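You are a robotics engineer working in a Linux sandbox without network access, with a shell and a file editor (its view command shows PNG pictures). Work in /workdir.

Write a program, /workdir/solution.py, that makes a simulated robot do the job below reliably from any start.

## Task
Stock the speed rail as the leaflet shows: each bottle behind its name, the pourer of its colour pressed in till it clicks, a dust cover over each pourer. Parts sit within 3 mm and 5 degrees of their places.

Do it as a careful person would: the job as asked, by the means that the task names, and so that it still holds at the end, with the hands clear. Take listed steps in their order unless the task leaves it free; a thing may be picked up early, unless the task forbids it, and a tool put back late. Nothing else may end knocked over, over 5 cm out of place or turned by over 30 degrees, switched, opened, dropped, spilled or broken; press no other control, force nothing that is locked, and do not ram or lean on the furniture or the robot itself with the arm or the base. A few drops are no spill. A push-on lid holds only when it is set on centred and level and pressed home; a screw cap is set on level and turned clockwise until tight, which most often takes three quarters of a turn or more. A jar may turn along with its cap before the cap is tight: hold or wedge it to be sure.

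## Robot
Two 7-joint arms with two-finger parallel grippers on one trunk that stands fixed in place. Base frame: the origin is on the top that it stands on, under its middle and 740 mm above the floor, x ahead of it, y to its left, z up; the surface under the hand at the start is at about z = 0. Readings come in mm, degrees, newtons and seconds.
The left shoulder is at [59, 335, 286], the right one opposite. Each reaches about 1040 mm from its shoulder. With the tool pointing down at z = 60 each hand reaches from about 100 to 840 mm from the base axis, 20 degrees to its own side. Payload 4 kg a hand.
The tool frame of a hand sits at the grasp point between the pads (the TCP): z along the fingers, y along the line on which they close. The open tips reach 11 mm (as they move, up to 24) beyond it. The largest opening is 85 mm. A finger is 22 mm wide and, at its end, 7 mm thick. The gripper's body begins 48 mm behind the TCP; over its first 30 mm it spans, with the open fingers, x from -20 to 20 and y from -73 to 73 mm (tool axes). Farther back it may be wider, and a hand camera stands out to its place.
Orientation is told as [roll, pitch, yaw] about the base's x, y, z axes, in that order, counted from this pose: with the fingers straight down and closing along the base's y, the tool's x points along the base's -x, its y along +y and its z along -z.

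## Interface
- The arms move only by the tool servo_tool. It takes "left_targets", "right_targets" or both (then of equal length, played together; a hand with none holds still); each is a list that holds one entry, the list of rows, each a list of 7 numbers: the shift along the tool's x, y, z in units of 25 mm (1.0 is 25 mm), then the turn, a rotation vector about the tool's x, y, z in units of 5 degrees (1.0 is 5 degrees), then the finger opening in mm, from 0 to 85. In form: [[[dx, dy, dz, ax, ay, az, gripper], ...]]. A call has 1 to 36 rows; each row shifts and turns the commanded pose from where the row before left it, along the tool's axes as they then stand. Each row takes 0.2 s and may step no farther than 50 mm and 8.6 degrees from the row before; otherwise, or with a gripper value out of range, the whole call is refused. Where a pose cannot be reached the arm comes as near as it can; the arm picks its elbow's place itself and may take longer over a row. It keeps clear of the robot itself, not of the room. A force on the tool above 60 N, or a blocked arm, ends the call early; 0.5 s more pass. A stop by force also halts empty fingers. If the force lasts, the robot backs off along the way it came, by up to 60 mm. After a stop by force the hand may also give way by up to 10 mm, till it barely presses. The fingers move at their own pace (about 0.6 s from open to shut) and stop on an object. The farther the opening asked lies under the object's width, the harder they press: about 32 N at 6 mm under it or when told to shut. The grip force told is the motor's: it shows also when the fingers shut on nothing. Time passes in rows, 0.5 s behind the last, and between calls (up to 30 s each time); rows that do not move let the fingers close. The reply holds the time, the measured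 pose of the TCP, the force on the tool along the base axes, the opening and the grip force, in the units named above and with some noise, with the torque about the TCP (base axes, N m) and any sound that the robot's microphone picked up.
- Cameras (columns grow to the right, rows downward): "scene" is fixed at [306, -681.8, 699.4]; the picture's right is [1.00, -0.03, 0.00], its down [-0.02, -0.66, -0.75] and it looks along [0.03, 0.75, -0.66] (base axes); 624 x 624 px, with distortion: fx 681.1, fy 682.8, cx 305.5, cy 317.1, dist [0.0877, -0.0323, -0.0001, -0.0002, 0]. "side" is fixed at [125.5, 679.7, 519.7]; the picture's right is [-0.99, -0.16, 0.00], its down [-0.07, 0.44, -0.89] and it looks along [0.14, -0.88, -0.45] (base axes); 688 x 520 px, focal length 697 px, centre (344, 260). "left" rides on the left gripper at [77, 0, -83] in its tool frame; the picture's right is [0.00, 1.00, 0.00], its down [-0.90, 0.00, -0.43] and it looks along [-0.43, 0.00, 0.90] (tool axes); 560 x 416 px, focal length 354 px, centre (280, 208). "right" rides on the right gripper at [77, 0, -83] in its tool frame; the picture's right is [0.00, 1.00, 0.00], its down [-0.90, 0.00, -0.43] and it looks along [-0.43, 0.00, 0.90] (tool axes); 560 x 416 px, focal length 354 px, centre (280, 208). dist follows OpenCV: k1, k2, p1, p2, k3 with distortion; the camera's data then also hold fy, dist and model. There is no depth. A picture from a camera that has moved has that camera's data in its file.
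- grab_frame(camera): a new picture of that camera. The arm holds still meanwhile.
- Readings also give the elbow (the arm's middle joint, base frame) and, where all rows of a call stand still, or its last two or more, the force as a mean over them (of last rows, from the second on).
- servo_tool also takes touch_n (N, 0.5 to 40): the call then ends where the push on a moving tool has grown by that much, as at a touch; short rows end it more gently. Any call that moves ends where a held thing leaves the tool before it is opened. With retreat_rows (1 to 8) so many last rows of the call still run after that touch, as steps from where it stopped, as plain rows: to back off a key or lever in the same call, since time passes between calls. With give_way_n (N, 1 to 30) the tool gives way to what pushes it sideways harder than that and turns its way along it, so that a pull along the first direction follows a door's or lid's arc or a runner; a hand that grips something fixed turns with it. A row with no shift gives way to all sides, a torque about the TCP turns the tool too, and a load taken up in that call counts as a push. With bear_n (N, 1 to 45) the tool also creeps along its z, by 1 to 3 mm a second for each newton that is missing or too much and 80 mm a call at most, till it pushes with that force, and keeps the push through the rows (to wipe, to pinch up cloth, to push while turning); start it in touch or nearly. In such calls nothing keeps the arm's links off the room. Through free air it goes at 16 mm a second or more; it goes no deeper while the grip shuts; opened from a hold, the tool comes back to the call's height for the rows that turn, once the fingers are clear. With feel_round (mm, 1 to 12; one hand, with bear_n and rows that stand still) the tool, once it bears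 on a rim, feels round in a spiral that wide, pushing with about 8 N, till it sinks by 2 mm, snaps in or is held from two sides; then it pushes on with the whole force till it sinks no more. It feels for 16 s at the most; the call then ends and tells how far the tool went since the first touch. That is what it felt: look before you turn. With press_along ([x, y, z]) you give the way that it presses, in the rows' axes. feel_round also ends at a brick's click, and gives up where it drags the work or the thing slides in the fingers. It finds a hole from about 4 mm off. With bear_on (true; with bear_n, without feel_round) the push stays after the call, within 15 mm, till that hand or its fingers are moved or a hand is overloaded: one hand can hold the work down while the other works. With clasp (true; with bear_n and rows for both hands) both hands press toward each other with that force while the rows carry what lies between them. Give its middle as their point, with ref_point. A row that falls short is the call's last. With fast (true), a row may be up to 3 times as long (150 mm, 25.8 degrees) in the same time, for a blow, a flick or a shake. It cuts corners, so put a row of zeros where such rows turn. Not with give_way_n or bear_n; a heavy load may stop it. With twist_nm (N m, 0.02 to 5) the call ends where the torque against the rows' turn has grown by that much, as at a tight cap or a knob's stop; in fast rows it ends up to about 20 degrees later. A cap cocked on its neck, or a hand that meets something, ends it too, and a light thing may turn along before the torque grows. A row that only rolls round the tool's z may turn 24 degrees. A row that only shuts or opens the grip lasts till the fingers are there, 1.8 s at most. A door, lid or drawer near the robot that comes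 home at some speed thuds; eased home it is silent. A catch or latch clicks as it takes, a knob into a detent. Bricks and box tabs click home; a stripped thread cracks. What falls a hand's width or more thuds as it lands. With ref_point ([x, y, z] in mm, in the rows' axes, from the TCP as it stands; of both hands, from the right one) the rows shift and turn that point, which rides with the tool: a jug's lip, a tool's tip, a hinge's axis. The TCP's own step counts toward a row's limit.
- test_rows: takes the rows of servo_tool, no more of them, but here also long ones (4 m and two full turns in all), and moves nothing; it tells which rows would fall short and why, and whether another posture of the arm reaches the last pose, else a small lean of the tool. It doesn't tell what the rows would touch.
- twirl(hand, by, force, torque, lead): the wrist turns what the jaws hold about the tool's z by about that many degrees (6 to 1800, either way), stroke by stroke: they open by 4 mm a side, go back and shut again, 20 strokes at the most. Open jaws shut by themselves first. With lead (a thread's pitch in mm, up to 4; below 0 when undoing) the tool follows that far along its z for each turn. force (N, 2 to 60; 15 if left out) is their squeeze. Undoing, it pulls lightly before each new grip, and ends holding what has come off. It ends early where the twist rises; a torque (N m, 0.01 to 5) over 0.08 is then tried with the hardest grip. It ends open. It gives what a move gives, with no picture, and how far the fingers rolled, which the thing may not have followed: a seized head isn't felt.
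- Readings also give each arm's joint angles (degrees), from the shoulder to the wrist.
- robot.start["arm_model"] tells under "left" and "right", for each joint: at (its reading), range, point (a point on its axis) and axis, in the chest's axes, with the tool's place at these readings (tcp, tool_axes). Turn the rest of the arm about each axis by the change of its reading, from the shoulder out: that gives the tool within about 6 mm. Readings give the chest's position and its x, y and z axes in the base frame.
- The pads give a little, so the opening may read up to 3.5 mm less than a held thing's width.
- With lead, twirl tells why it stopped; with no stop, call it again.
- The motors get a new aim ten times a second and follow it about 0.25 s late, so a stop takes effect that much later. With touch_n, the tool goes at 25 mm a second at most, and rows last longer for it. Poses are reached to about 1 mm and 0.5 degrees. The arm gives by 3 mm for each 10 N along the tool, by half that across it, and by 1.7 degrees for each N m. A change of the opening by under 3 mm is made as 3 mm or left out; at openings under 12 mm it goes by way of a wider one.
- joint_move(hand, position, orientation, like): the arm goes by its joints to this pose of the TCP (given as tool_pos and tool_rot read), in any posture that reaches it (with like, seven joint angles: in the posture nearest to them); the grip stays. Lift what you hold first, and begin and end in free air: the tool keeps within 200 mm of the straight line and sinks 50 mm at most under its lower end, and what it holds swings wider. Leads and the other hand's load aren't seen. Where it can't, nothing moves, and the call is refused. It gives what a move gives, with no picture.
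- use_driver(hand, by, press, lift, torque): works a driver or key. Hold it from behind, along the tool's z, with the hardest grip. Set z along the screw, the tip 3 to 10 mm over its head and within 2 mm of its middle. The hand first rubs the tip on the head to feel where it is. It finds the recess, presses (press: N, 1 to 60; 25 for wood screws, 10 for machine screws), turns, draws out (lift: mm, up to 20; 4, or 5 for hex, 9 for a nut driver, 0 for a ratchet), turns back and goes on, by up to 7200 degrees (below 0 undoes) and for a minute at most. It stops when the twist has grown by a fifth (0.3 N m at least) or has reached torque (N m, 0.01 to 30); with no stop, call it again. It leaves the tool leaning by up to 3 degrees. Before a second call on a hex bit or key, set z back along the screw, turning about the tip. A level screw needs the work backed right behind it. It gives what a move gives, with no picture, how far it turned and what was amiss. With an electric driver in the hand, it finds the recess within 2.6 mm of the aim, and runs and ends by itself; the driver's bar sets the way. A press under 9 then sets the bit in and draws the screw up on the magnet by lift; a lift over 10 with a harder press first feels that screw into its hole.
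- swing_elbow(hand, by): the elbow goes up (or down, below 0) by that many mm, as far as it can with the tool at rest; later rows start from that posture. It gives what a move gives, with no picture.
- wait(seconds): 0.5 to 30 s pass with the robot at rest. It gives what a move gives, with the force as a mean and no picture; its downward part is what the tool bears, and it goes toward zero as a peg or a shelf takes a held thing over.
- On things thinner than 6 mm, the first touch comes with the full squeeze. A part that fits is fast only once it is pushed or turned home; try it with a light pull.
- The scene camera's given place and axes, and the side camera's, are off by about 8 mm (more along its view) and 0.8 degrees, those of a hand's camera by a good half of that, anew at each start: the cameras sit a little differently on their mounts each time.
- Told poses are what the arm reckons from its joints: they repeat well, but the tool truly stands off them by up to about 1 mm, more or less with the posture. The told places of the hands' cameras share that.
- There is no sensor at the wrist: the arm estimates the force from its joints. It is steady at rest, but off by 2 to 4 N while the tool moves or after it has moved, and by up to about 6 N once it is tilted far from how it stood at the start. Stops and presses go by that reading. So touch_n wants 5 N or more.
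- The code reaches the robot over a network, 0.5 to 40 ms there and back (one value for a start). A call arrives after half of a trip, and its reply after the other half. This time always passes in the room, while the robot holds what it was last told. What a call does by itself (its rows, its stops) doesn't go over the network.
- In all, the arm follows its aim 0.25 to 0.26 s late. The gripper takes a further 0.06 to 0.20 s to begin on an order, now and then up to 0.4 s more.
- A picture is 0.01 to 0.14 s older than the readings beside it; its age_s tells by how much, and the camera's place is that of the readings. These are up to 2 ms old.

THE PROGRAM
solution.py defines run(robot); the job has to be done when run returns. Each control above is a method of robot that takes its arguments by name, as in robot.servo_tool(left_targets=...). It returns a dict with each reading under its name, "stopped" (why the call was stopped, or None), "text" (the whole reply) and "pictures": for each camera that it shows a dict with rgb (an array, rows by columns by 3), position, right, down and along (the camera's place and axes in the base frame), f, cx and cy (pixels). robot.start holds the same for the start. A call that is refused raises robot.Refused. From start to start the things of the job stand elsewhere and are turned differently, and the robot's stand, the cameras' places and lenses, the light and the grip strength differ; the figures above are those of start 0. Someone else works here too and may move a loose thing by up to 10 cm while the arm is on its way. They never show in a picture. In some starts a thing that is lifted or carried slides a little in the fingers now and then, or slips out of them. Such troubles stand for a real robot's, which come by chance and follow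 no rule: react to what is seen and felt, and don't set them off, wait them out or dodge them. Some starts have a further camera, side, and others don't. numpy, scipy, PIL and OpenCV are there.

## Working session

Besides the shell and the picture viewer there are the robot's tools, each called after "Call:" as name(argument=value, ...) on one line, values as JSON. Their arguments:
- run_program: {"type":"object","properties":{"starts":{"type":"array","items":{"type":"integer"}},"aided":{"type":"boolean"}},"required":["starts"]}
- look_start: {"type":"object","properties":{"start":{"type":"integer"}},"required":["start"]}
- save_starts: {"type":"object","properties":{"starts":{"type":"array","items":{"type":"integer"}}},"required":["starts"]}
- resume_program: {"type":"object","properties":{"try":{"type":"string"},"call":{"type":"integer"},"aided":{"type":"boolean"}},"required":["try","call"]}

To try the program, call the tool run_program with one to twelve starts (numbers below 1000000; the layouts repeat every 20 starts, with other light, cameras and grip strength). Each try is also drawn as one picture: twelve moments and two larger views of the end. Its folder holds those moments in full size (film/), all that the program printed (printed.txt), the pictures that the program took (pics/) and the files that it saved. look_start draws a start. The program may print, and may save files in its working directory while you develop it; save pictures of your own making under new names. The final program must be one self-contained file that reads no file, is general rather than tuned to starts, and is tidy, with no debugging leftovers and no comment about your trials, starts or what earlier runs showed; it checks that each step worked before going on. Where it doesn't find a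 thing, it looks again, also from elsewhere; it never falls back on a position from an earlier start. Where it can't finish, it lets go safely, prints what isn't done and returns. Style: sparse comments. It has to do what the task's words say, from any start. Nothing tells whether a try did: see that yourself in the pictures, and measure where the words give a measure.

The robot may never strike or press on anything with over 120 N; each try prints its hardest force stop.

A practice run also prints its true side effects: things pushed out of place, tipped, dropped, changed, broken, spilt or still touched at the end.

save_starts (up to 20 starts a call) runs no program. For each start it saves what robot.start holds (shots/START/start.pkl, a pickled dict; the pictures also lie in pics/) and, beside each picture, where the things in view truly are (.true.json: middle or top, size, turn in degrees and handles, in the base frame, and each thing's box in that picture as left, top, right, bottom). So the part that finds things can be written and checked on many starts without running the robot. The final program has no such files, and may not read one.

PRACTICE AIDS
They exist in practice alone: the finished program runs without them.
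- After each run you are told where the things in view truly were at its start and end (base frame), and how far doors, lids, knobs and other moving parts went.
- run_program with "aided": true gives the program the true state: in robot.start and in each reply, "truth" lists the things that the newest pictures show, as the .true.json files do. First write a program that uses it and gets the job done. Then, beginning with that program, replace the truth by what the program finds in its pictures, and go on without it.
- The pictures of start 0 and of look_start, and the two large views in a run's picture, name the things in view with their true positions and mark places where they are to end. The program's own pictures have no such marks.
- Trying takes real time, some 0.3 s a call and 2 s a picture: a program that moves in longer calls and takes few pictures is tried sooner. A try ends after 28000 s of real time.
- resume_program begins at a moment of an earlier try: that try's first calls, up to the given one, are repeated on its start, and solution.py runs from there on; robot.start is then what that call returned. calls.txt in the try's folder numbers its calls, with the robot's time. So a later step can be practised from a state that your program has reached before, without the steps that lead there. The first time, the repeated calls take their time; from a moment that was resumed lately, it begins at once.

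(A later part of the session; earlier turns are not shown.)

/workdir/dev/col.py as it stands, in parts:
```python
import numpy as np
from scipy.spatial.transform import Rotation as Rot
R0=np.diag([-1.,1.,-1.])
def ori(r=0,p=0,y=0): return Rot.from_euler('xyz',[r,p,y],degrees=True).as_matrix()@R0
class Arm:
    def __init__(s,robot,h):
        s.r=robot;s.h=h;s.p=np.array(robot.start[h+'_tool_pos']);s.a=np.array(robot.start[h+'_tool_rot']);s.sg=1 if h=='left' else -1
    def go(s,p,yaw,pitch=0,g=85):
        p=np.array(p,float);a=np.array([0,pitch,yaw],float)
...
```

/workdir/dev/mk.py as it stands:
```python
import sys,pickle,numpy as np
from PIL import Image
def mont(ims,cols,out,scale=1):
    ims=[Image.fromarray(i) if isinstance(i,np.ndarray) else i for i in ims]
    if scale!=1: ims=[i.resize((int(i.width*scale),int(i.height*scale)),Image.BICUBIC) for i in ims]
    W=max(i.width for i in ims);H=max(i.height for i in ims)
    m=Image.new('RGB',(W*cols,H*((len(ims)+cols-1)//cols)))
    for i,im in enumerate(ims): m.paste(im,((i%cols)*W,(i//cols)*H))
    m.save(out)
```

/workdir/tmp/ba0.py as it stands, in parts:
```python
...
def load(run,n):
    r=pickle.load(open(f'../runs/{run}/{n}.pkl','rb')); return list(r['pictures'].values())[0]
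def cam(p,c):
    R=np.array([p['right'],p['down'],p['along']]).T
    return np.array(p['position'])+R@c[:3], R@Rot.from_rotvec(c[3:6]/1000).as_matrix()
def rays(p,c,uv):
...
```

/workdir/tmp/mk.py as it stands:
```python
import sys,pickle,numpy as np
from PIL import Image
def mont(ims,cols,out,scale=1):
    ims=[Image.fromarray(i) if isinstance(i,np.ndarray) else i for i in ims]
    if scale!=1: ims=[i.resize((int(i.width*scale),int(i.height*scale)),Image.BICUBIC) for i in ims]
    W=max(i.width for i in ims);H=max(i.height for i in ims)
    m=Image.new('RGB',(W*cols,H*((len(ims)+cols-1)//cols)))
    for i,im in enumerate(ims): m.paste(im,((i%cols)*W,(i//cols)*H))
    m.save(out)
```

```bash
cd /workdir/dev; cat > v1.py <<'E'
"""Stocks the speed rail: bottles behind their names, pourers clicked in, dust covers on."""
import itertools

import cv2
import numpy as np
from scipy import ndimage
from scipy.spatial.transform import Rotation

UP = np.array([0.0, 0.0, 1.0])
HUES = {'green': 150.0, 'yellow': 52.0, 'orange': 20.0, 'purple': 283.0}
RAIL_TOP, RAIL_SIZE, WELL_PITCH, WELL_RADIUS, WELL_FLOOR = 40.0, (326.0, 84.0), 80.0, 28.5, 4.0


def unit(v):
    return v / (np.linalg.norm(v, axis=-1, keepdims=True) + 1e-12)


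def heading(degrees):
    a = np.radians(degrees)
    return np.stack([np.cos(a), np.sin(a), np.zeros_like(a)], -1)


def bearing(v):
    return float(np.degrees(np.arctan2(v[1], v[0])))


def wrap(degrees):
    return (degrees + 180.0) % 360.0 - 180.0


def turned(v, rotvec):
    return Rotation.from_rotvec(rotvec).apply(v)


def sample(image, uv):
    flat = uv.reshape(-1, 2).astype(np.float32)
    count = len(flat)
    flat = np.concatenate([flat, np.zeros((-count % 256 or 256 * (count == 0), 2), np.float32)]).reshape(-1, 256, 2)
    out = cv2.remap(image, flat, None, cv2.INTER_LINEAR, borderMode=cv2.BORDER_REPLICATE)
    return out.reshape(-1, *image.shape[2:])[:count].reshape(*uv.shape[:-1], *image.shape[2:])


# ---------------------------------------------------------------- pictures

class Camera:
    """What is learnt about a hand's camera: the error of its mount, and its colour cast."""

    def __init__(self):
        self.shift, self.turn, self.gain = np.zeros(3), np.zeros(3), None

    def balance(self, rgb):
        """Scales the colours so that the counter's wood always looks the same."""
        if self.gain is None:
            px = rgb[::3, ::3].reshape(-1, 3).astype(float) + 1
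            wood = px[(px[:, 0] > 1.35 * px[:, 2]) & (px[:, 0] > 1.1 * px[:, 1]) & (px[:, 0] < 250) & (px[:, 1] > 70)]
            if len(wood) < 500:
                return rgb / np.float32(255)
            self.gain = np.array([1.30, 1.0, 0.62]) / np.median(wood / wood[:, 1:2], 0)
        return (rgb * (self.gain / 255)).astype(np.float32)


class View:
    def __init__(self, picture, camera, opening):
        self.camera = camera
        self.told = np.array(picture['position'], float), np.array([picture[k] for k in ('right', 'down', 'along')], float).T
        self.f, self.centre = picture['f'], np.array([picture['cx'], picture['cy']]) - 0.5
        rgb = cv2.GaussianBlur(camera.balance(picture['rgb']), (0, 0), 0.7)
        self.lab = cv2.cvtColor(np.clip(rgb, 0, 1), cv2.COLOR_RGB2Lab) * np.float32([0.8, 1, 1])
        self.hsv = cv2.cvtColor(rgb, cv2.COLOR_RGB2HSV)
        self.open = self.unhidden(rgb.shape[:2], opening)
        self.level = float(np.median(self.hsv[..., 2][self.open > 0]))
        self.masks = {}

    @property
    def origin(self):
        return self.told[0] + self.told[1] @ self.camera.shift

    @property
    def axes(self):
        return self.told[1] @ Rotation.from_rotvec(self.camera.turn).as_matrix()

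    def project(self, points):
        q = (points - self.origin) @ self.axes
        return q[..., :2] / np.maximum(q[..., 2:], 1.0) * self.f + self.centre

    def unhidden(self, shape, opening):
        """One where the picture shows the room, zero on the hand's own fingers and the border."""
        mask = np.zeros(shape, np.float32)
        mask[2:-2, 2:-2] = 1
        tip = np.interp(opening, [0, 30, 60, 85], [232, 233, 240, 254])
        inner = opening * np.interp(opening, [0, 50, 85], [1.35, 1.38, 1.48])
        outline = np.array([(inner - 7, tip), (inner + 30, tip), (inner + 58, tip + 22), (inner + 75, tip + 62),
                            (inner + 125, tip + 72), (inner + 290, tip + 170), (inner + 290, 420),
                            (inner * 1.35 - 4, 420), (inner * 1.3 - 6, tip + 115), (inner - 9, tip + 55)])
        for side in (-1, 1):
            cv2.fillPoly(mask, [np.int32(outline * [side, 1] + [self.centre[0], 0])], 0)
        return mask

    def mask(self, colour):
        """How much each pixel looks like this colour, from 0 to 1."""
        if colour not in self.masks:
            hue, sat, value = cv2.split(self.hsv)
            ramp = lambda x, a, b: np.clip((x - a) / (b - a), 0, 1)
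            if colour == 'black':
                m = ramp(value / self.level, 0.8, 0.55) * np.maximum(ramp(sat, 0.5, 0.36), ramp(value / self.level, 0.3, 0.2))
            elif colour == 'steel':
                m = ramp(sat, 0.33, 0.2) * ramp(value / self.level, 0.15, 0.3)
            else:
                spread, pale = {'green': (45, 0.15), 'yellow': (9, 0.42), 'orange': (7, 0.58), 'purple': (35, 0.2)}[colour]
                m = ramp(abs(wrap(hue - HUES[colour])), spread * 1.5, spread) * ramp(sat, pale, pale + 0.1)
                m *= ramp(value / self.level, 0.3, 0.5) if colour == 'orange' else ramp(value, 0.04, 0.08)
            self.masks[colour] = m.astype(np.float32)
        return self.masks[colour]

    def sees(self, uv):
        return sample(self.open, uv) > 0.99


# ---------------------------------------------------------------- models

class Shape:
    """A round part: its outline and its visible rings as (radius, height), and spots that bear its colour."""

    def __init__(self, outline, rings, spots):
        self.r, self.z = np.array(outline, float).T
        self.rings, self.spots = np.array(rings, float), np.array(spots, float)
        self.radius, self.low, self.high = self.r.max(), self.z[0], self.z[-1]

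    def radius_at(self, z):
        return np.interp(z, self.z, self.r, left=-1, right=-1)


BOTTLE = Shape([(25, 0), (27, 2), (27, 92), (26.5, 98), (25.2, 106), (22.8, 111), (19.5, 116), (14.8, 122), (12.5, 127),
                (12.3, 143.5), (13.7, 144), (13.7, 149), (12.8, 150)],
               [(27, 2), (27, 60), (27, 88), (13.7, 149), (9.5, 150)],
               [(27, 8), (27, 25), (27, 45), (27, 96), (23, 110), (12, 130), (12, 142)])
POURER = Shape([(17.5, 0), (17.5, 3), (14, 3.01), (14, 18), (11, 21)],
               [(17.5, 0), (17.5, 3), (14, 3.01), (14, 18), (11, 21)],
               [(17, 2), (14, 8), (14, 16)])
COVER = Shape([(18, 0), (18, 61), (15.5, 64)], [(18, 0), (18, 61), (15.5, 64)], [(18, 4), (18, 22), (18, 40), (18, 60)])


class Part:
    """A round part at a place: the foot of its axis, and the axis."""

    def __init__(self, shape, colour, foot, axis=UP):
        self.shape, self.colour = shape, colour
        self.foot, self.axis = np.array(foot, float), np.array(axis, float)
        self.quality = 0.0

    def at(self, height):
        return self.foot + height * self.axis

    def moved(self, shift, turn=np.zeros(3), pivot=0.0):
        return Part(self.shape, self.colour, pivot + shift + turned(self.foot - pivot, turn), turned(self.axis, turn))

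    @property
    def middle(self):
        return self.at((self.shape.low + self.shape.high) / 2)

    @property
    def tilt(self):
        return float(np.degrees(np.arccos(np.clip(self.axis[2], -1, 1))))

    def hides(self, points, eye, beyond=False):
        """Whether the part lies between each point and the eye (or anywhere on that line)."""
        way = unit(eye - points)
        span = np.hypot(self.shape.radius, (self.shape.high - self.shape.low) / 2)
        nearest = ((self.middle - points) * way).sum(1)
        start = nearest - span if beyond else np.maximum(nearest - span, 1.5)
        t = start[:, None] + np.linspace(0, 1, 64) * np.maximum(nearest + span - start, 0)[:, None]
        d = points - self.foot
        z = (d @ self.axis)[:, None] + t * (way @ self.axis)[:, None]
        r2 = (d * d).sum(1)[:, None] + 2 * t * (d * way).sum(1)[:, None] + t * t - z * z
        return (np.sqrt(np.maximum(r2, 0)) < self.shape.radius_at(z) - 0.25).any(1)

    def edges(self, eye):
        """Points on the edges seen from the eye, with the normals of their planes of sight."""
        s, a = self.shape, self.axis
        h = (eye - self.foot) @ a
        near = eye - self.foot - h * a
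        d = np.linalg.norm(near) + 1e-6
        e1 = near / d
        e2 = np.cross(a, e1)
        z = np.arange(s.low + 0.7, s.high, 1.5)
        r = s.radius_at(z)
        segment = np.searchsorted(s.z, z) - 1
        slope = np.diff(s.r)[segment] / np.diff(s.z)[segment]
        c = (r - slope * (z - h)) / d
        z, r, slope, c = (np.tile(v[abs(c) < 0.98], 2)[:, None] for v in (z, r, slope, c))
        out = c * e1 + np.sqrt(1 - c * c) * np.repeat([1, -1], len(c) // 2)[:, None] * e2
        points, normals = [self.foot + z * a + r * out], [unit(out - slope * a)]
        for r, z in s.rings:
            t = np.linspace(0, 2 * np.pi, 48, endpoint=False)[:, None]
            out = np.cos(t) * e1 + np.sin(t) * e2
            points.append(self.at(z) + r * out)
            n = unit(np.cross(np.cross(a, out), points[-1] - eye))
            normals.append(n * np.sign((n * out).sum(1, keepdims=True)))
        points, normals = np.concatenate(points), np.concatenate(normals)
        seen = ~self.hides(points, eye)
        return points[seen], normals[seen]


class Rail:
    """The rail: the middle of its top, and its direction from the leaflet's left to its right."""

    def __init__(self, foot, axis):
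        self.foot, self.axis = np.array(foot, float), np.array(axis, float)
        self.middle, self.back = self.foot, np.cross(UP, self.axis)

    def moved(self, shift, turn=np.zeros(3), pivot=0.0):
        return Rail(pivot + shift + turned(self.foot - pivot, turn), turned(self.axis, turn))

    def well(self, index):
        return self.foot + (index - 1.5) * WELL_PITCH * self.axis

    def edges(self, eye):
        out = heading(np.arange(0, 360, 6.0))
        points = np.concatenate([self.well(i) + WELL_RADIUS * out for i in range(4)])
        normals = unit(np.cross(np.tile(np.cross(UP, out), (4, 1)), points - eye))
        return points, normals


# ---------------------------------------------------------------- fitting models to pictures

def model_edges(view, model, others):
    """The model's visible edges: points, pixels, image normals and pixels per mm of shift."""
    eye = view.origin
    points, normals = model.edges(eye)
    uv = view.project(points)
    keep = view.sees(uv)
    for other in others:
        sight = unit(model.middle - eye)
        if np.linalg.norm(np.cross(other.middle - eye, sight)) < 250:
            keep[keep] = ~other.hides(points[keep], eye)
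    points, normals, uv = points[keep], normals[keep], uv[keep]
    across = normals @ view.axes[:, :2]
    depth = (points - eye) @ view.axes[:, 2]
    return points, uv, unit(across), normals * (view.f / depth / np.linalg.norm(across, axis=1))[:, None]


def edge_profile(view, uv, across, reach):
    """Edge strength across each model edge, in steps of half a pixel."""
    steps = np.arange(-reach - 0.5, reach + 0.6, 0.5)
    line = uv[:, None] + steps[:, None] * across[:, None]
    along = (across[:, ::-1] * [1, -1])[:, None]
    values = (sample(view.lab, line + along) + sample(view.lab, line - along) + sample(view.lab, line)) / 3
    return steps[1:-1], np.linalg.norm(values[:, 2:] - values[:, :-2], axis=2)


def match_edges(view, model, others, reach):
    """For each model edge, how far off the picture's edge lies, and how much that counts."""
    points, uv, across, slope = model_edges(view, model, others)
    steps, strength = edge_profile(view, uv, across, reach)
    inner = strength[:, 1:-1]
    peaks = (inner >= strength[:, :-2]) & (inner > strength[:, 2:])
    rating = peaks * np.sqrt(inner) * np.exp(-0.5 * (steps[1:-1] / (0.7 * reach)) ** 2)
    rows, k = np.arange(len(uv)), rating.argmax(1) + 1
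    a, b, c = strength[rows, k - 1], strength[rows, k], strength[rows, k + 1]
    offset = steps[k] + 0.25 * np.clip((a - c) / np.minimum(a - 2 * b + c, -1e-6), -1, 1)
    weight = np.clip((b - 0.8) / 3.0, 0, 1) * (rating.max(1) > 0)
    return points, slope, offset, weight


def jacobian(points, slope, pivot):
    return np.hstack([slope, np.cross(points - pivot, slope)])


ON_TABLE = np.diag([30.0, 30, 0, 0, 0, 0])
LEVEL = np.diag([30.0, 30, 0, 0, 0, 0.3])


def refine(model, views, freedom, others=(), pivot=None, reaches=(4, 3, 2, 2, 2)):
    """Fits the model to the views' edges. The columns of freedom are the likely shifts and turns about the pivot."""
    pivot = model.middle if pivot is None else pivot
    x, fitted = np.zeros(freedom.shape[1]), model
    for reach in reaches:
        lhs, rhs, good, count = np.eye(len(x)), -x, 0.0, 0
        for view in views:
            points, slope, offset, weight = match_edges(view, fitted, others, reach)
            rows = jacobian(points, slope, pivot) @ freedom
            good, count = good + (weight * (abs(offset) < 1)).sum(), count + len(offset)
            weight = weight / (1 + (offset / (0.3 * reach)) ** 2)
            lhs, rhs = lhs + rows.T @ (rows * weight[:, None]), rhs + rows.T @ (weight * offset)
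        x = x + np.linalg.solve(lhs, rhs)
        twist = freedom @ x
        fitted = model.moved(twist[:3], twist[3:], pivot)
    fitted.quality = good / max(count, 40)
    return fitted


def search(model, views, twists, others=(), pivot=None):
    """Moves the model by that one of the given small twists which best suits the views' edges."""
    pivot = model.middle if pivot is None else pivot
    total = np.zeros(len(twists))
    for view in views:
        points, uv, across, slope = model_edges(view, model, others)
        if len(uv):
            offsets = twists @ jacobian(points, slope, pivot).T
            reach = min(np.ceil(abs(offsets).max()) + 2, 90)
            strength = edge_profile(view, uv, across, reach)[1]
            strength = strength / (strength + 4)
            strength -= 0.7 * ndimage.uniform_filter1d(strength, 15, axis=1)
            k = np.clip(np.rint((offsets + reach) * 2).astype(int), 0, strength.shape[1] - 1)
            total += strength[np.arange(len(uv)), k].sum(1)
    best = twists[total.argmax()]
    return model.moved(best[:3], best[3:], pivot)


def grid(*spans):
    """All sums of multiples of the given twists; each span is (twist, count to either side)."""
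    steps = np.array(list(itertools.product(*(range(-n, n + 1) for _, n in spans))), float)
    return steps @ np.array([twist for twist, _ in spans], float)


def level_grid(reach, step, turn=0.0, turns=0):
    n = int(round(reach / step))
    return grid(([step, 0, 0, 0, 0, 0], n), ([0, step, 0, 0, 0, 0], n), ([0, 0, 0, 0, 0, np.radians(turn)], turns))


def calibrate(camera, views, models):
    """Adjusts the camera's mount together with the places of things seen from several sides."""
    prior = 1 / np.array([5, 5, 5, 0.01, 0.01, 0.01]) ** 2
    for reach in (5, 4, 3, 3, 2, 2, 2):
        size = 6 + 3 * len(models)
        lhs, rhs = np.diag(np.r_[prior, np.tile([0.01, 0.01, 10], len(models))]), np.zeros(size)
        rhs[:6] = -prior * np.r_[camera.shift, camera.turn]
        for view, (i, model) in itertools.product(views, enumerate(models)):
            others = [m for m in models if m is not model and isinstance(m, Part)]
            points, slope, offset, weight = match_edges(view, model, others, reach)
            rows = np.zeros((len(offset), size))
            mount = -jacobian(points, slope, view.origin)
            rows[:, :6] = np.hstack([mount[:, :3] @ view.told[1], mount[:, 3:] @ view.told[1]])
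            rows[:, 6 + 3 * i:9 + 3 * i] = jacobian(points, slope, model.middle)[:, [0, 1, 5]]
            weight = 0.3 * weight / (1 + (offset / (0.3 * reach)) ** 2)
            lhs, rhs = lhs + rows.T @ (rows * weight[:, None]), rhs + rows.T @ (weight * offset)
        x = np.linalg.solve(lhs, rhs)
        camera.shift, camera.turn = camera.shift + x[:3], camera.turn + x[3:6]
        models = [m.moved([dx, dy, 0], UP * turn, m.middle) for m, (dx, dy, turn) in zip(models, x[6:].reshape(-1, 3))]
    return models


# ---------------------------------------------------------------- finding things

def peaks(score, count, apart):
    top = np.argwhere((score == ndimage.maximum_filter(score, apart, mode='nearest')) & (score > 0))
    return sorted(map(tuple, top), key=lambda k: -score[k])[:count]


def find_rail(views):
    xs, ys, step = np.arange(60, 660, 3.0), np.arange(-480, 480, 3.0), 3.0
    plane = np.stack(np.broadcast_arrays(xs[:, None], ys, RAIL_TOP), -1)
    steel = np.zeros(plane.shape[:2], np.float32)
    for view in views:
        uv = view.project(plane)
        steel += view.sees(uv) * (2 * sample(view.mask('steel'), uv) - 1)
    cells = np.stack(np.meshgrid(*[np.arange(-66, 67) * step] * 2, indexing='ij'), -1)
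    yaws, scores = np.arange(-178, -1, 4.0), []
    for axis in heading(yaws):
        u, v = abs(cells @ axis[:2]) - RAIL_SIZE[0] / 2, abs(cells @ np.cross(UP, axis)[:2]) - RAIL_SIZE[1] / 2
        outside = np.maximum(u, v)
        kernel = (outside < 0) - 1.5 * ((outside > 4) & (outside < 28))
        scores.append(cv2.filter2D(steel, -1, kernel.astype(np.float32), borderType=cv2.BORDER_CONSTANT))
    found = []
    for k, i, j in peaks(np.array(scores), 3, (9, 21, 21)):
        rail = Rail(plane[i, j], heading(yaws[k]))
        rail = search(rail, views, level_grid(21, 3, 1.5, 4))
        rail = search(rail, views, level_grid(6, 1.5, 0.7, 2))
        found.append(refine(rail, views, LEVEL))
    return max(found, key=lambda r: r.quality, default=None)


def colour_score(shape, colour, feet, axis, views):
    """For many trial places at once: how much of the part would show its colour."""
    total, seen = np.zeros(feet.shape[:-1]), np.zeros(feet.shape[:-1])
    for view in views:
        ray = unit(feet - view.origin)
        side = unit(np.cross(axis, ray))
        for r, z in shape.spots:
            for across in (-0.7, 0.7):
                uv = view.project(feet + z * axis + across * r * side)
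                visible = view.sees(uv)
                total, seen = total + visible * sample(view.mask(colour), uv), seen + visible
    return total / np.maximum(seen + 1, 1.5 * len(shape.spots))


def likeness(part, views, others=()):
    """How well the part's outline parts its colour from the rest, from 0 to 1."""
    inside, outside = [], []
    for view in views:
        points, uv, across, slope = model_edges(view, part, others)
        rim = ~part.hides(points + 1.5 * unit(slope), view.origin, beyond=True)
        if part.shape is BOTTLE:
            rim &= abs((points - part.foot) @ part.axis - 74) > 20
        gap = (2 + 1.5 * np.linalg.norm(slope, axis=1, keepdims=True)) * across
        inside += list(sample(view.mask(part.colour), uv - gap)[rim])
        outside += list(sample(view.mask(part.colour), uv + gap)[rim])
    return (np.sum(inside) - np.sum(outside)) / max(len(inside), 30)


def find_upright(shape, colour, height, views, area, count=1, others=()):
    """Upright parts with their feet at this height in the area (x0, x1, y0, y1), the likeliest first."""
    step = 4.0
    feet = np.stack(np.broadcast_arrays(np.arange(*area[:2], step)[:, None], np.arange(*area[2:], step), height), -1)
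    score = ndimage.gaussian_filter(colour_score(shape, colour, feet, UP, views), 1.0)
    found = []
    for k in peaks(score * (score > 0.25), 3 * count + 3, 7):
        part = search(Part(shape, colour, feet[k]), views, level_grid(8, 1), others)
        part = refine(part, views, ON_TABLE, others, reaches=(3, 2, 2))
        part.quality = np.sqrt(part.quality * max(likeness(part, views, others), 0))
        found.append(part)
    kept = []
    for part in sorted(found, key=lambda p: -p.quality):
        if all(np.linalg.norm(part.foot - p.foot) > 1.5 * shape.radius for p in kept):
            kept.append(part)
    return kept
E
cat > dv.py <<'E'
import pickle,glob,numpy as np,cv2,time,sys
from mk import *
np.set_printoptions(precision=2,suppress=True,linewidth=200)
def frames(pat):
    d=sorted(glob.glob(f'/workdir/runs/{pat}'))[-1]
    out=[]
    for f in sorted(glob.glob(d+'/f0*.pkl')):
        r=pickle.load(open(f,'rb')); r['n']=int(f[-8:-4]); out.append(r)
    return out
def mkview(S,r,cam): 
    v=S.View(r['pic'],cam,r['state'][r['cam']+'_width']); v.rgb=r['pic']['rgb']; v.rec=r; return v
def draw(S,v,models,scale=2,others=()):
    im=cv2.resize(v.rgb,None,fx=scale,fy=scale,interpolation=cv2.INTER_CUBIC)
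    cs,_=cv2.findContours((v.open<.5).astype(np.uint8),cv2.RETR_LIST,cv2.CHAIN_APPROX_SIMPLE)
    cv2.drawContours(im,[c*scale for c in cs],-1,(0,255,0),1)
    for m in models:
        if m is None: continue
        _,uv,_,_=S.model_edges(v,m,[o for o in others if o is not m])
        for u in (uv+.5)*scale-.5: cv2.circle(im,(int(round(u[0])),int(round(u[1]))),0 if scale<3 else 1,(0,255,255) if getattr(m,'colour','')else(255,0,0),-1)
    return im
E
cat > t1.py <<'E'
from dv import *; import v1 as S
for st in ('21','24','36','37'):
  F=frames(f'005_start{st}')
  for h in ('left','right'):
    if st=='21' and h=='right': continue
    cam=S.Camera(); V=[mkview(S,r,cam) for r in F if r['cam']==h]
    t=time.time(); rail=S.find_rail(V[:2]); print(st,h,cam.gain,rail.foot,S.bearing(rail.axis),round(rail.quality,2),round(time.time()-t,1))
    rail,=S.calibrate(cam,V,[rail]); r2=S.refine(rail,V,S.LEVEL); print('   cal',cam.shift,cam.turn*1000,rail.foot,S.bearing(rail.axis),round(r2.quality,2))
    T=V[1].rec['truth']; parts=[]
    for sh,nm,z,cols in ((S.BOTTLE,'house bottle',0,S.HUES),(S.POURER,'pourer',30,S.HUES),(S.COVER,'cover',0,['black'])):
        for c in cols:
            t=time.time(); P=S.find_upright(sh,c,z,V[:2],(40,600,-560,560),4 if c=='black' else 1)
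            tr=np.array([x['centre'][:2] for x in T if nm in x['name'] and (c in x['name'] or c=='black')])
            print('     ',nm,c,round(time.time()-t,1),[((p.foot[:2]-tr[np.linalg.norm(tr-p.foot[:2],axis=1).argmin()]).round(1).tolist(),round(float(p.quality),2)) for p in P[:5 if c=='black' else 2]])
            parts+=[p for p in P if p.quality>.4]
    if st=='36' and h=='right': mont([draw(S,v,[rail]+parts,1,parts) for v in V],3,'o.png')
E
python3 t1.py
```

```text
21 left [0.98 1.   0.91] [310.76 -63.02  40.  ] -89.75514120987042 0.81 0.5
   cal [ 2.24 -0.18  4.18] [-2.7  -3.42  0.91] [309.34 -60.91  40.  ] -89.85170570892515 0.85
      house bottle green 0.1 []
      house bottle yellow 0.1 [([-0.4, -1.9], 0.56)]
      house bottle orange 0.1 []
      house bottle purple 0.1 [([-0.8, -1.9], 0.33)]
      pourer green 0.1 [([0.0, -0.9], 0.89), ([361.2, 84.4], 0.26)]
      pourer yellow 0.1 [([0.0, -1.6], 0.78), ([384.0, -58.3], 0.31)]
      pourer orange 0.1 [([1.4, 1.0], 0.74), ([346.7, 96.0], 0.22)]
      pourer purple 0.1 [([0.2, -1.3], 0.67), ([366.8, -60.8], 0.37)]
      cover black 0.2 [([-374.7, 364.9], 0.68), ([-0.8, -1.4], 0.6), ([-0.8, -1.7], 0.57), ([103.6, -6.5], 0.54), ([105.0, -3.0], 0.28)]
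24 left [1.01 1.   0.83] [310.1   89.97  40.  ] -89.97617043361983 0.56 0.4
   cal [ 3.62 -1.5   5.92] [ 1.73 -1.8  -4.06] [307.96  88.65  40.  ] -89.71285949132485 0.92
      house bottle green 0.1 [([-12.8, -40.7], 0.36), ([2.4, 7.5], 0.3)]
      house bottle yellow 0.1 [([-2.8, -2.1], 0.63), ([-7.9, 48.9], 0.14)]
      house bottle orange 0.1 [([5.1, 5.4], 0.69), ([-34.4, -33.4], 0.18)]
      house bottle purple 0.2 [([-3.1, -1.3], 0.34), ([19.6, 88.8], 0.22)]
      pourer green 0.1 [([-1.2, -1.2], 0.8), ([348.9, 17.8], 0.34)]
      pourer yellow 0.1 [([-1.9, -2.1], 0.8), ([353.9, -142.6], 0.39)]
      pourer orange 0.1 [([-1.4, -1.0], 0.71), ([38.8, -155.3], 0.35)]
      pourer purple 0.1 [([-2.0, -1.7], 0.64), ([251.8, 346.8], 0.47)]
      cover black 0.2 [([-1.9, -1.1], 0.68), ([-2.9, -1.4], 0.67), ([-1.8, -1.2], 0.63), ([-375.0, 203.3], 0.57), ([22.8, 249.4], 0.41)]
24 right [1.01 1.   0.85] [305.26  98.31  40.  ] -90.05856474417502 0.53 0.4
   cal [-4.17 -0.63  3.53] [-0.88  8.14  0.17] [305.14  96.32  40.  ] -90.07782444595072 0.49
      house bottle green 0.1 [([-8.2, 4.3], 0.25), ([-162.5, 257.0], 0.1)]
      house bottle yellow 0.1 []
      house bottle orange 0.1 [([-3.4, 6.8], 0.52)]
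      house bottle purple 0.1 []
      pourer green 0.1 [([-4.1, -4.2], 0.53), ([129.1, -256.3], 0.38)]
      pourer yellow 0.1 [([-4.1, 5.5], 0.86), ([349.9, -141.2], 0.31)]
      pourer orange 0.1 [([-3.8, 6.5], 0.35), ([333.0, 30.3], 0.27)]
      pourer purple 0.0 [([-4.1, 5.8], 0.73)]
      cover black 0.2 [([-390.9, -400.4], 0.73), ([136.8, -9.6], 0.47), ([-399.8, -322.5], 0.36), ([126.5, 42.4], 0.36), ([124.7, -449.8], 0.31)]
36 left [0.99 1.   0.9 ] [260.99 -11.59  40.  ] -89.45428854376394 0.59 0.4
   cal [-4.65  0.26 -3.81] [0.67 2.54 4.02] [260.79  -9.79  40.  ] -89.8386159195121 0.78
      house bottle green 0.1 [([-175.7, 185.6], 0.17)]
      house bottle yellow 0.1 [([1.9, -0.4], 0.54)]
      house bottle orange 0.1 [([7.9, 8.7], 0.69), ([77.3, 96.4], 0.11)]
      house bottle purple 0.1 [([0.2, -0.1], 0.33)]
      pourer green 0.1 [([0.4, 0.8], 0.76)]
      pourer yellow 0.1 [([0.6, 0.3], 0.79), ([354.9, -125.2], 0.28)]
      pourer orange 0.1 [([0.4, 0.5], 0.63), ([108.6, -130.3], 0.34)]
      pourer purple 0.1 [([1.0, -0.1], 0.57), ([309.0, 341.0], 0.31)]
      cover black 0.2 [([0.5, 1.1], 0.66), ([0.4, 0.9], 0.6), ([-327.9, 217.4], 0.51), ([-289.1, 201.2], 0.33), ([-9.9, -25.7], 0.31)]
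36 right [0.99 1.   0.87] [253.85 -13.98  40.  ] -90.1141223276911 0.59 0.4
   cal [2.27 1.37 4.72] [ 3.46 -6.89  1.89] [254.54 -13.86  40.  ] -90.14933539789098 0.5
      house bottle green 0.1 [([2.0, 1.7], 0.39)]
      house bottle yellow 0.1 []
      house bottle orange 0.1 [([4.6, 1.3], 0.58), ([-10.4, -51.3], 0.16)]
      house bottle purple 0.1 []
      pourer green 0.1 [([2.9, -5.3], 0.66), ([177.2, -306.9], 0.24)]
      pourer yellow 0.1 [([3.4, -5.9], 0.76), ([-43.5, 153.0], 0.23)]
      pourer orange 0.1 [([3.0, -5.9], 0.67), ([118.3, -138.6], 0.39)]
      pourer purple 0.1 [([3.5, -6.2], 0.59)]
      cover black 0.3 [([227.7, -365.3], 0.74), ([199.0, -304.5], 0.67), ([-324.5, -293.9], 0.44), ([-82.7, -135.3], 0.26), ([-322.7, -15.5], 0.16)]
37 left [0.97 1.   0.95] [ 356.22 -109.12   40.  ] -89.61367975255521 0.53 0.4
   cal [-2.33  1.7   3.93] [ 4.94  7.05 -3.99] [ 356.18 -108.37   40.  ] -89.52886861144799 0.41
      house bottle green 0.1 []
      house bottle yellow 0.1 [([-1.6, -7.0], 0.4), ([-30.9, -173.0], 0.1)]
      house bottle orange 0.1 [([-57.9, 136.3], 0.12)]
      house bottle purple 0.1 []
      pourer green 0.1 [([-1.8, -7.5], 0.81)]
      pourer yellow 0.1 [([-1.3, -6.3], 0.56), ([397.9, -56.9], 0.37)]
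      pourer orange 0.1 [([-2.5, -7.9], 0.83), ([373.9, 102.3], 0.41)]
      pourer purple 0.1 [([-5.0, 0.9], 0.44), ([317.2, 248.3], 0.37)]
      cover black 0.3 [([-419.0, 321.3], 0.59), ([115.7, 454.8], 0.52), ([131.0, 488.7], 0.4), ([-109.6, 19.2], 0.39), ([-3.0, -35.3], 0.38)]
37 right [0.99 1.   0.93] [ 361.28 -109.46   40.  ] -90.4167240198607 0.83 0.5
   cal [-1.77  1.81  1.47] [ 1.31  4.01 -2.22] [ 360.77 -109.9    40.  ] -90.1420951920092 0.86
      house bottle green 0.2 [([24.9, -92.9], 0.46), ([-0.5, 0.1], 0.31)]
      house bottle yellow 0.3 [([7.4, -6.2], 0.37), ([-27.8, 32.4], 0.21)]
      house bottle orange 0.2 [([0.9, 2.1], 0.82), ([-1.0, -55.8], 0.12)]
      house bottle purple 0.1 [([3.2, 27.4], 0.25)]
      pourer green 0.1 [([1.7, 0.9], 0.79), ([250.7, -404.2], 0.32)]
      pourer yellow 0.1 [([1.6, 1.1], 0.8), ([-3.0, 173.3], 0.23)]
      pourer orange 0.1 [([0.8, 1.6], 0.8), ([79.4, -128.5], 0.35)]
      pourer purple 0.1 [([1.2, 0.4], 0.68), ([270.5, 268.1], 0.5)]
      cover black 0.2 [([-0.4, -0.2], 0.73), ([-408.8, -146.5], 0.69), ([0.2, -0.2], 0.64), ([0.8, -0.3], 0.54), ([-12.0, -180.1], 0.36)]
```

```bash
cd /workdir/dev; cat >> dv.py <<'E'
def true_parts(S,T):
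    out=[]
    for t in T:
        n=t['name']; c=n.split()[0]
        if t['tilt']>2: continue
        if 'bottle' in n: out.append(S.Part(S.BOTTLE,c,[*t['centre'][:2],t['foot_top_z'][0]]))
        elif n.endswith('pourer'): out.append(S.Part(S.POURER,c,[*t['centre'][:2],t['foot_top_z'][0]+22])); out[-1].yaw=t['yaw']
        elif 'cover' in n: out.append(S.Part(S.COVER,'black',[*t['centre'][:2],t['foot_top_z'][0]]))
    return out
E
cat > t2.py <<'E'
from dv import *; import v1 as S
D=[]
for st in ('21','24','36','37'):
  F=frames(f'005_start{st}')
  for h in ('left','right'):
    if st=='21' and h=='right': continue
    cam=S.Camera(); V=[mkview(S,r,cam) for r in F if r['cam']==h]
    P=true_parts(S,V[0].rec['truth'])
    for k in range(3): Q=S.calibrate(cam,V,P)
    print(st,h,cam.shift,cam.turn*1000,np.median([(q.foot-p.foot)[:2] for p,q in zip(P,Q)],0),np.array([S.refine(q,V,S.ON_TABLE,[o for o in Q if o is not q]).quality for q in Q]))
    rail=S.find_rail(V[:2]); D.append((V,rail,Q))
for top in (38,40,42,44,46,48):
  for rad in (28,28.5,29):
    S.RAIL_TOP,S.WELL_RADIUS=top,rad
    print(top,rad,np.array([S.refine(S.Rail([*r.foot[:2],top],r.axis),V,S.LEVEL).quality for V,r,_ in D]))
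V,rail,Q=D[4]
S.RAIL_TOP,S.WELL_RADIUS=40,28.5
mont([draw(S,v,[rail]+Q,2,Q) for v in (V[0],V[3])],2,'o.png',.85)
E
python3 t2.py
```

```text
21 left [2.87 0.99 2.62] [-1.95 -4.54  1.81] [-0.61 -1.14] [0.81 0.67 0.75 0.56 0.87 0.56 0.68 0.79 0.75 0.72 0.67 0.82]
24 left [ 3.67 -0.12 -0.18] [ 1.94 -2.71  0.75] [-0.81 -0.42] [0.79 0.86 0.87 0.85 0.9  0.75 0.82 0.69 0.52 0.77 0.43 0.75]
24 right [ 0.84 -2.85 -0.86] [ 3.34  9.86 -1.79] [0.59 0.82] [0.65 0.73 0.75 0.57 0.81 0.58 0.78 0.64 0.78 0.75 0.76 0.77]
36 left [-4.06  2.41 -7.88] [ 2.06 -1.33  1.29] [1.02 1.  ] [0.73 0.8  0.86 0.7  0.91 0.68 0.71 0.71 0.85 0.84 0.82 0.86]
36 right [-0.9  -2.32 -0.51] [ 4.16 -5.52  1.56] [ 0.09 -1.01] [0.75 0.74 0.99 0.75 0.84 0.77 0.98 0.74 0.85 0.88 0.79 0.83]
37 left [-2.78  1.6   0.92] [ 8.07 -4.5  -2.78] [ 0.2  -1.26] [0.   0.8  0.86 0.75 0.85 0.65 0.7  0.5  0.85 0.8  0.81 0.87]
37 right [-1.28  4.39 -3.29] [ 4.85  2.7  -0.87] [0.81 0.88] [0.81 0.77 0.83 0.76 0.85 0.77 0.84 0.76 0.84 0.82 0.79 0.86]
38 28 [0.39 0.4  0.35 0.43 0.43 0.34 0.4 ]
38 28.5 [0.46 0.42 0.35 0.45 0.47 0.33 0.47]
38 29 [0.45 0.42 0.34 0.45 0.47 0.33 0.48]
40 28 [0.56 0.47 0.49 0.57 0.58 0.35 0.49]
40 28.5 [0.65 0.52 0.51 0.6  0.61 0.33 0.55]
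40 29 [0.6  0.5  0.49 0.57 0.57 0.34 0.59]
42 28 [0.83 0.61 0.74 0.78 0.75 0.34 0.67]
42 28.5 [0.83 0.66 0.77 0.8  0.79 0.33 0.75]
42 29 [0.61 0.67 0.62 0.66 0.72 0.35 0.7 ]
44 28 [0.76 0.68 0.74 0.85 0.85 0.34 0.8 ]
44 28.5 [0.69 0.78 0.7  0.83 0.91 0.35 0.83]
44 29 [0.52 0.75 0.5  0.59 0.72 0.35 0.69]
46 28 [0.53 0.63 0.47 0.63 0.62 0.29 0.61]
46 28.5 [0.48 0.69 0.44 0.58 0.61 0.3  0.64]
46 29 [0.4  0.61 0.38 0.47 0.53 0.3  0.52]
48 28 [0.37 0.46 0.29 0.49 0.44 0.27 0.46]
48 28.5 [0.35 0.47 0.28 0.42 0.42 0.27 0.41]
48 29 [0.3  0.4  0.3  0.36 0.37 0.29 0.36]
```

View /workdir/dev/o.png

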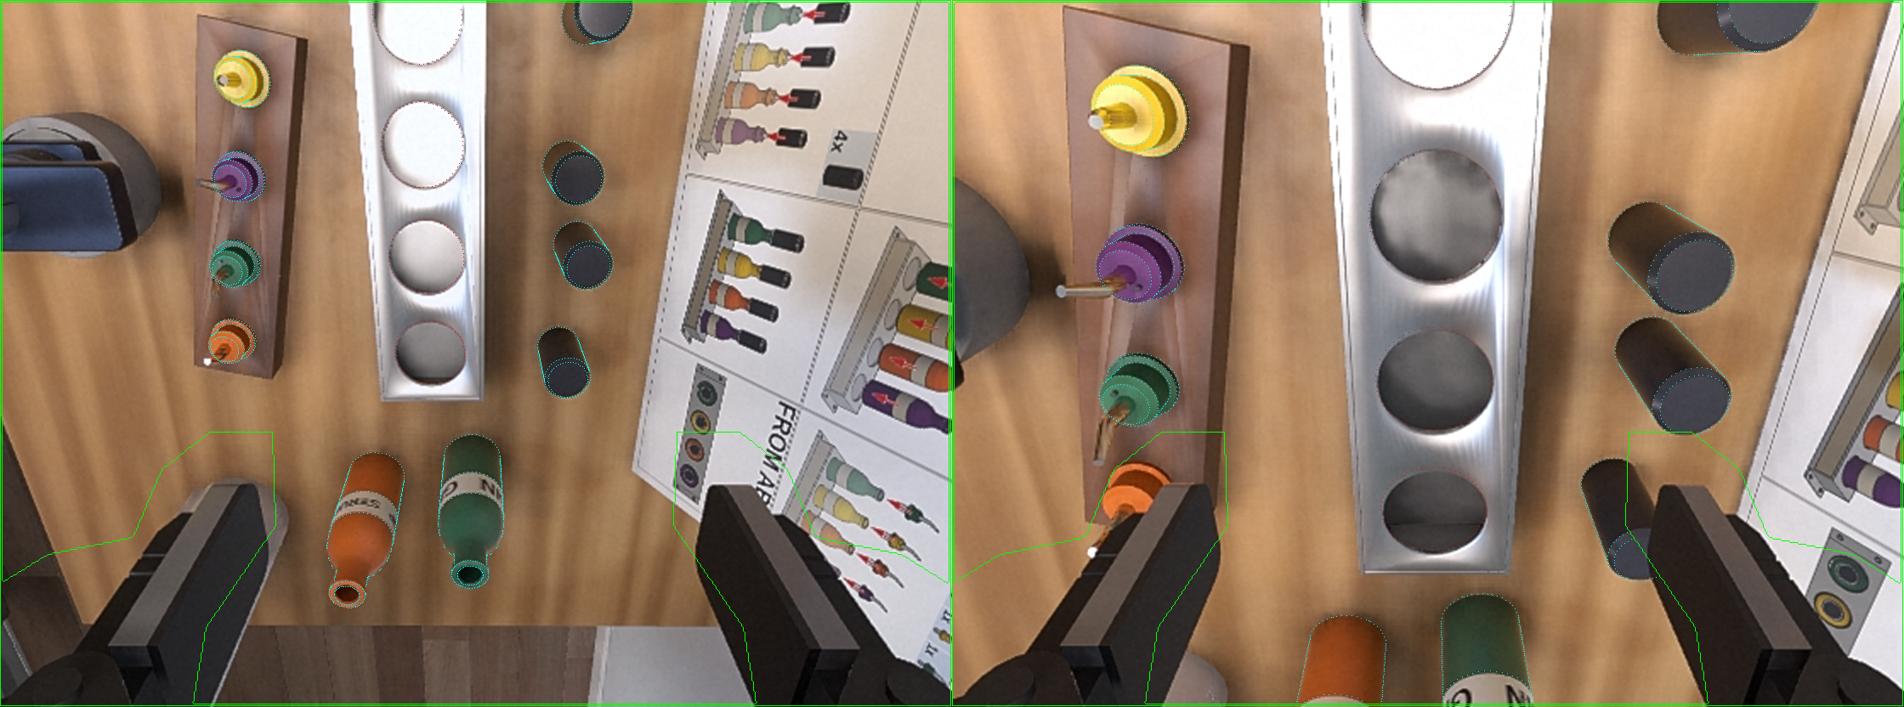

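```bash
cd /workdir/dev; python3 - <<'E'
s=open('v1.py').read()
s=s.replace("= 40.0, (326.0","= 44.0, (326.0")
s=s.replace("from scipy import ndimage\n","from scipy import ndimage, optimize\n")
s=s.replace("self.shift, self.turn, self.gain = np.zeros(3), np.zeros(3), None","self.shift, self.turn, self.gain, self.known = np.zeros(3), np.zeros(3), None, False")
s=s.replace("""    def __init__(self, picture, camera, opening):
        self.camera = camera
""","""    def __init__(self, picture, camera, tool, opening):
        self.camera, self.tool, self.opening = camera, tool, opening
""")
s=s.replace("self.open = self.unhidden(rgb.shape[:2], opening)\n","self.mask_fingers()\n")
a=s.index("    def unhidden"); b=s.index("    def mask(self")
s=s[:a]+'''    def mask_fingers(self):
        self.open = np.ones(self.lab.shape[:2], np.float32)
        for piece in finger_pieces(self.opening):
            uv = self.project(self.tool[0] + piece @ self.tool[1].T)
            cv2.fillConvexPoly(self.open, cv2.convexHull(np.int32(uv)), 0)
        self.open = cv2.erode(self.open, np.ones((7, 7) if self.camera.known else (35, 35)))
        self.open[:2] = self.open[-2:] = self.open[:, :2] = self.open[:, -2:] = 0

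'''+s[b:]
s=s.replace("# ---------------------------------------------------------------- pictures\n",'''def tip_reach(opening):
    """How far the fingertips lie beyond the TCP at this opening."""
    return np.sqrt(57.15 ** 2 - (opening / 2 - 5.4) ** 2) - 33.1


def finger_pieces(opening):
    """Corners of the convex pieces of both fingers, in the tool's frame."""
    y, z = opening / 2, tip_reach(opening)
    pieces = [[(11, y, z), (11, y + 8, z), (11, y + 8, z - 38), (11, y, z - 38)],
              [(8, y + 7, z - 6), (8, y + 13, z - 7), (8, y + 17, z - 30), (8, y + 7, z - 38)],
              [(14, y + 3, z - 38), (14, y + 20, z - 30), (14, y + 30, z - 33), (14, 48 + y / 2, -50), (19, 6 + y / 3, -55)]]
    return [np.array([(x * sx, y * sy, z) for x, y, z in piece for sx in (-1, 1)]) for piece in pieces for sy in (-1, 1)]


# ---------------------------------------------------------------- pictures
''')
s=s.replace('''def calibrate(camera, views, models):
    """Adjusts the camera's mount together with the places of things seen from several sides."""
    prior = 1 / np.array([5, 5, 5, 0.01, 0.01, 0.01]) ** 2
    for reach in (5, 4, 3, 3, 2, 2, 2):
''','''def calibrate_roughly(camera, views, models):
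    """A first guess at the camera's mount, from where each thing appears in each view alone."""
    sightings = []
    for view, (i, model) in itertools.product(views, enumerate(models)):
        others = [m for m in models if m is not model and isinstance(m, Part)]
        if len(model_edges(view, model, others)[0]) > 0.6 * len(model.edges(view.origin)[0]):
            alone = refine(search(model, [view], level_grid(20, 1), others), [view], ON_TABLE, others, reaches=(3, 2))
            if alone.quality > 0.35:
                sightings.append((view, i, view.project(alone.middle)))

    def misfit(x):
        camera.shift, camera.turn = 4 * x[:3], 0.008 * x[3:6]
        places = [m.middle + [*shift, 0] for m, shift in zip(models, x[6:].reshape(-1, 2))]
        return np.concatenate([0.5 * x[:6], 0.02 * x[6:]] + [view.project(places[i]) - uv for view, i, uv in sightings])

    x = np.zeros(6 + 2 * len(models))
    for loss, scale in (('soft_l1', 2.0), ('cauchy', 1.5)):
        x = optimize.least_squares(misfit, x, loss=loss, f_scale=scale, max_nfev=30).x
    misfit(x)
    return [m.moved([*shift, 0]) for m, shift in zip(models, x[6:].reshape(-1, 2))]


def calibrate(camera, views, models):
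    """Adjusts the camera's mount together with the places of things seen from several sides."""
    models = calibrate_roughly(camera, views, models)
    camera.known = True
    for view in views:
        view.mask_fingers()
    prior = 1 / np.array([4, 4, 4, 0.008, 0.008, 0.008]) ** 2
    for reach in (4, 3, 3, 2, 2, 2):
''')
open('v1.py','w').write(s)
s=open('dv.py').read()
s=s.replace("v=S.View(r['pic'],cam,r['state'][r['cam']+'_width']);","st=r['state'];h=r['cam'];v=S.View(r['pic'],cam,(np.array(st[h+'_tool_pos']),ori(*st[h+'_tool_rot'])),st[h+'_width']);")
s+='''
from scipy.spatial.transform import Rotation as Rot
def ori(r=0,p=0,y=0): return Rot.from_euler('xyz',[r,p,y],degrees=True).as_matrix()@np.diag([-1.,1.,-1.])
def old(run,n):
    r=pickle.load(open(f'/workdir/runs/{run}/{n}.pkl','rb')); c=list(r['pictures'])[0]
    return dict(cam=c,pic=r['pictures'][c],truth=r['truth'],state=r['state'],n=n)
'''
open('dv.py','w').write(s)
E
cat > t2.py <<'E'
from dv import *; import v1 as S
D=[]
sets=[[r for r in frames(f'005_start{st}') if r['cam']==h] for st in ('21','24','36','37') for h in ('left','right') if not(st=='21' and h=='right')]
sets.append([old('003_start0',f'c{i}') for i in range(8)])
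for F in sets:
    cam=S.Camera(); V=[mkview(S,r,cam) for r in F]
    P=true_parts(S,V[0].rec['truth']); rail=S.find_rail(V[:2]); t=time.time()
    M=S.calibrate(cam,V,[rail]+P); Q=M[1:]
    print(cam.shift,cam.turn*1000,np.median([(q.foot-p.foot)[:2] for p,q in zip(P,Q)],0),M[0].foot,np.array([S.refine(q,V,S.ON_TABLE,[o for o in Q if o is not q]).quality for q in M]),round(time.time()-t,1))
    D.append((V,M))
V,M=D[-1]
E2=[mkview(S,old('004_start0',n),cam) for n in ('b1','b4','p0','c2')]
extra=[]
for n,k in (('b0',2),('b1',2),('b2',2)):
    v=mkview(S,old('004_start0',n),cam); m=S.refine([q for q in M[1:] if q.shape is S.BOTTLE and q.colour=='yellow'][0],[v],S.ON_TABLE); D.append(([v],[m])); print(n,m.foot,m.quality)
for n in ('p0','p1','p2'):
    v=mkview(S,old('003_start0',n),cam); ms=[S.refine(q,[v],S.ON_TABLE) for q in M[1:] if q.shape is S.POURER]; D.append(([v],ms)); print(n,[(m.foot,round(m.quality,2)) for m in ms][0])
acc={}
for V,M in D:
  for v in V:
    for m in M:
        pts,sl,off,w=S.match_edges(v,m,[o for o in M if o is not m and isinstance(o,S.Part)],2.5)
        if not len(pts): continue
        if isinstance(m,S.Rail):
            k=np.rint(((pts-m.foot)@m.axis)/80+1.5).astype(int); out=S.unit(pts-np.array([m.well(i) for i in k]))
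            acc.setdefault('rail',[]).append(np.c_[(sl*out).sum(1),sl[:,2],off,w]);
            acc.setdefault('pitch',[]).append(np.c_[(sl@m.axis)*(k-1.5),sl[:,2],off,w]); continue
        d=pts-m.foot; z=d[:,2]; r=np.hypot(d[:,0],d[:,1]); out=S.unit(d*[1,1,0]); nm={id(S.BOTTLE):'B',id(S.POURER):'P',id(S.COVER):'C'}[id(m.shape)]
        used=np.zeros(len(z),bool)
        for rr,zz in m.shape.rings:
            k=(abs(z-zz)<1e-3)&(abs(r-rr)<1e-3); used|=k
            acc.setdefault(f'{nm} ring {rr} {zz}',[]).append(np.c_[(sl*out).sum(1),sl[:,2],off,w][k])
        for z0 in np.unique(z[~used]//8*8):
            k=~used&(z//8*8==z0); acc.setdefault(f'{nm} side {z0:03.0f}',[]).append(np.c_[(sl*out).sum(1),0*sl[:,2],off,w][k])
for k in sorted(acc):
    A=np.concatenate(acc[k]); x=np.zeros(2)
    for it in range(20):
        e=A[:,2]-A[:,:2]@x; w=A[:,3]/(1+(e/.5)**2); x=np.linalg.solve(A[:,:2].T@(A[:,:2]*w[:,None])+np.eye(2)*.5,A[:,:2].T@(w*A[:,2]))
    print(k,len(A),x,'w',A[:,3].mean().round(2),'in',(abs(e)<.7).mean().round(2))
mont([draw(S,v,[],1) for v in E2+[D[4][0][0],D[3][0][2]]],3,'o.png',.8)
E
python3 t2.py
```

```text
Traceback (most recent call last):
  File "/workdir/dev/t2.py", line 8, in <module>
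    M=S.calibrate(cam,V,[rail]+P); Q=M[1:]
  File "/workdir/dev/v1.py", line 354, in calibrate
    models = calibrate_roughly(camera, views, models)
  File "/workdir/dev/v1.py", line 349, in calibrate_roughly
    return [m.moved([*shift, 0]) for m, shift in zip(models, x[6:].reshape(-1, 2))]
            ~~~~~~~^^^^^^^^^^^^^
  File "/workdir/dev/v1.py", line 221, in moved
    return Rail(pivot + shift + turned(self.foot - pivot, turn), turned(self.axis, turn))
                ~~~~~~^~~~~~~
TypeError: unsupported operand type(s) for +: 'float' and 'list'
```

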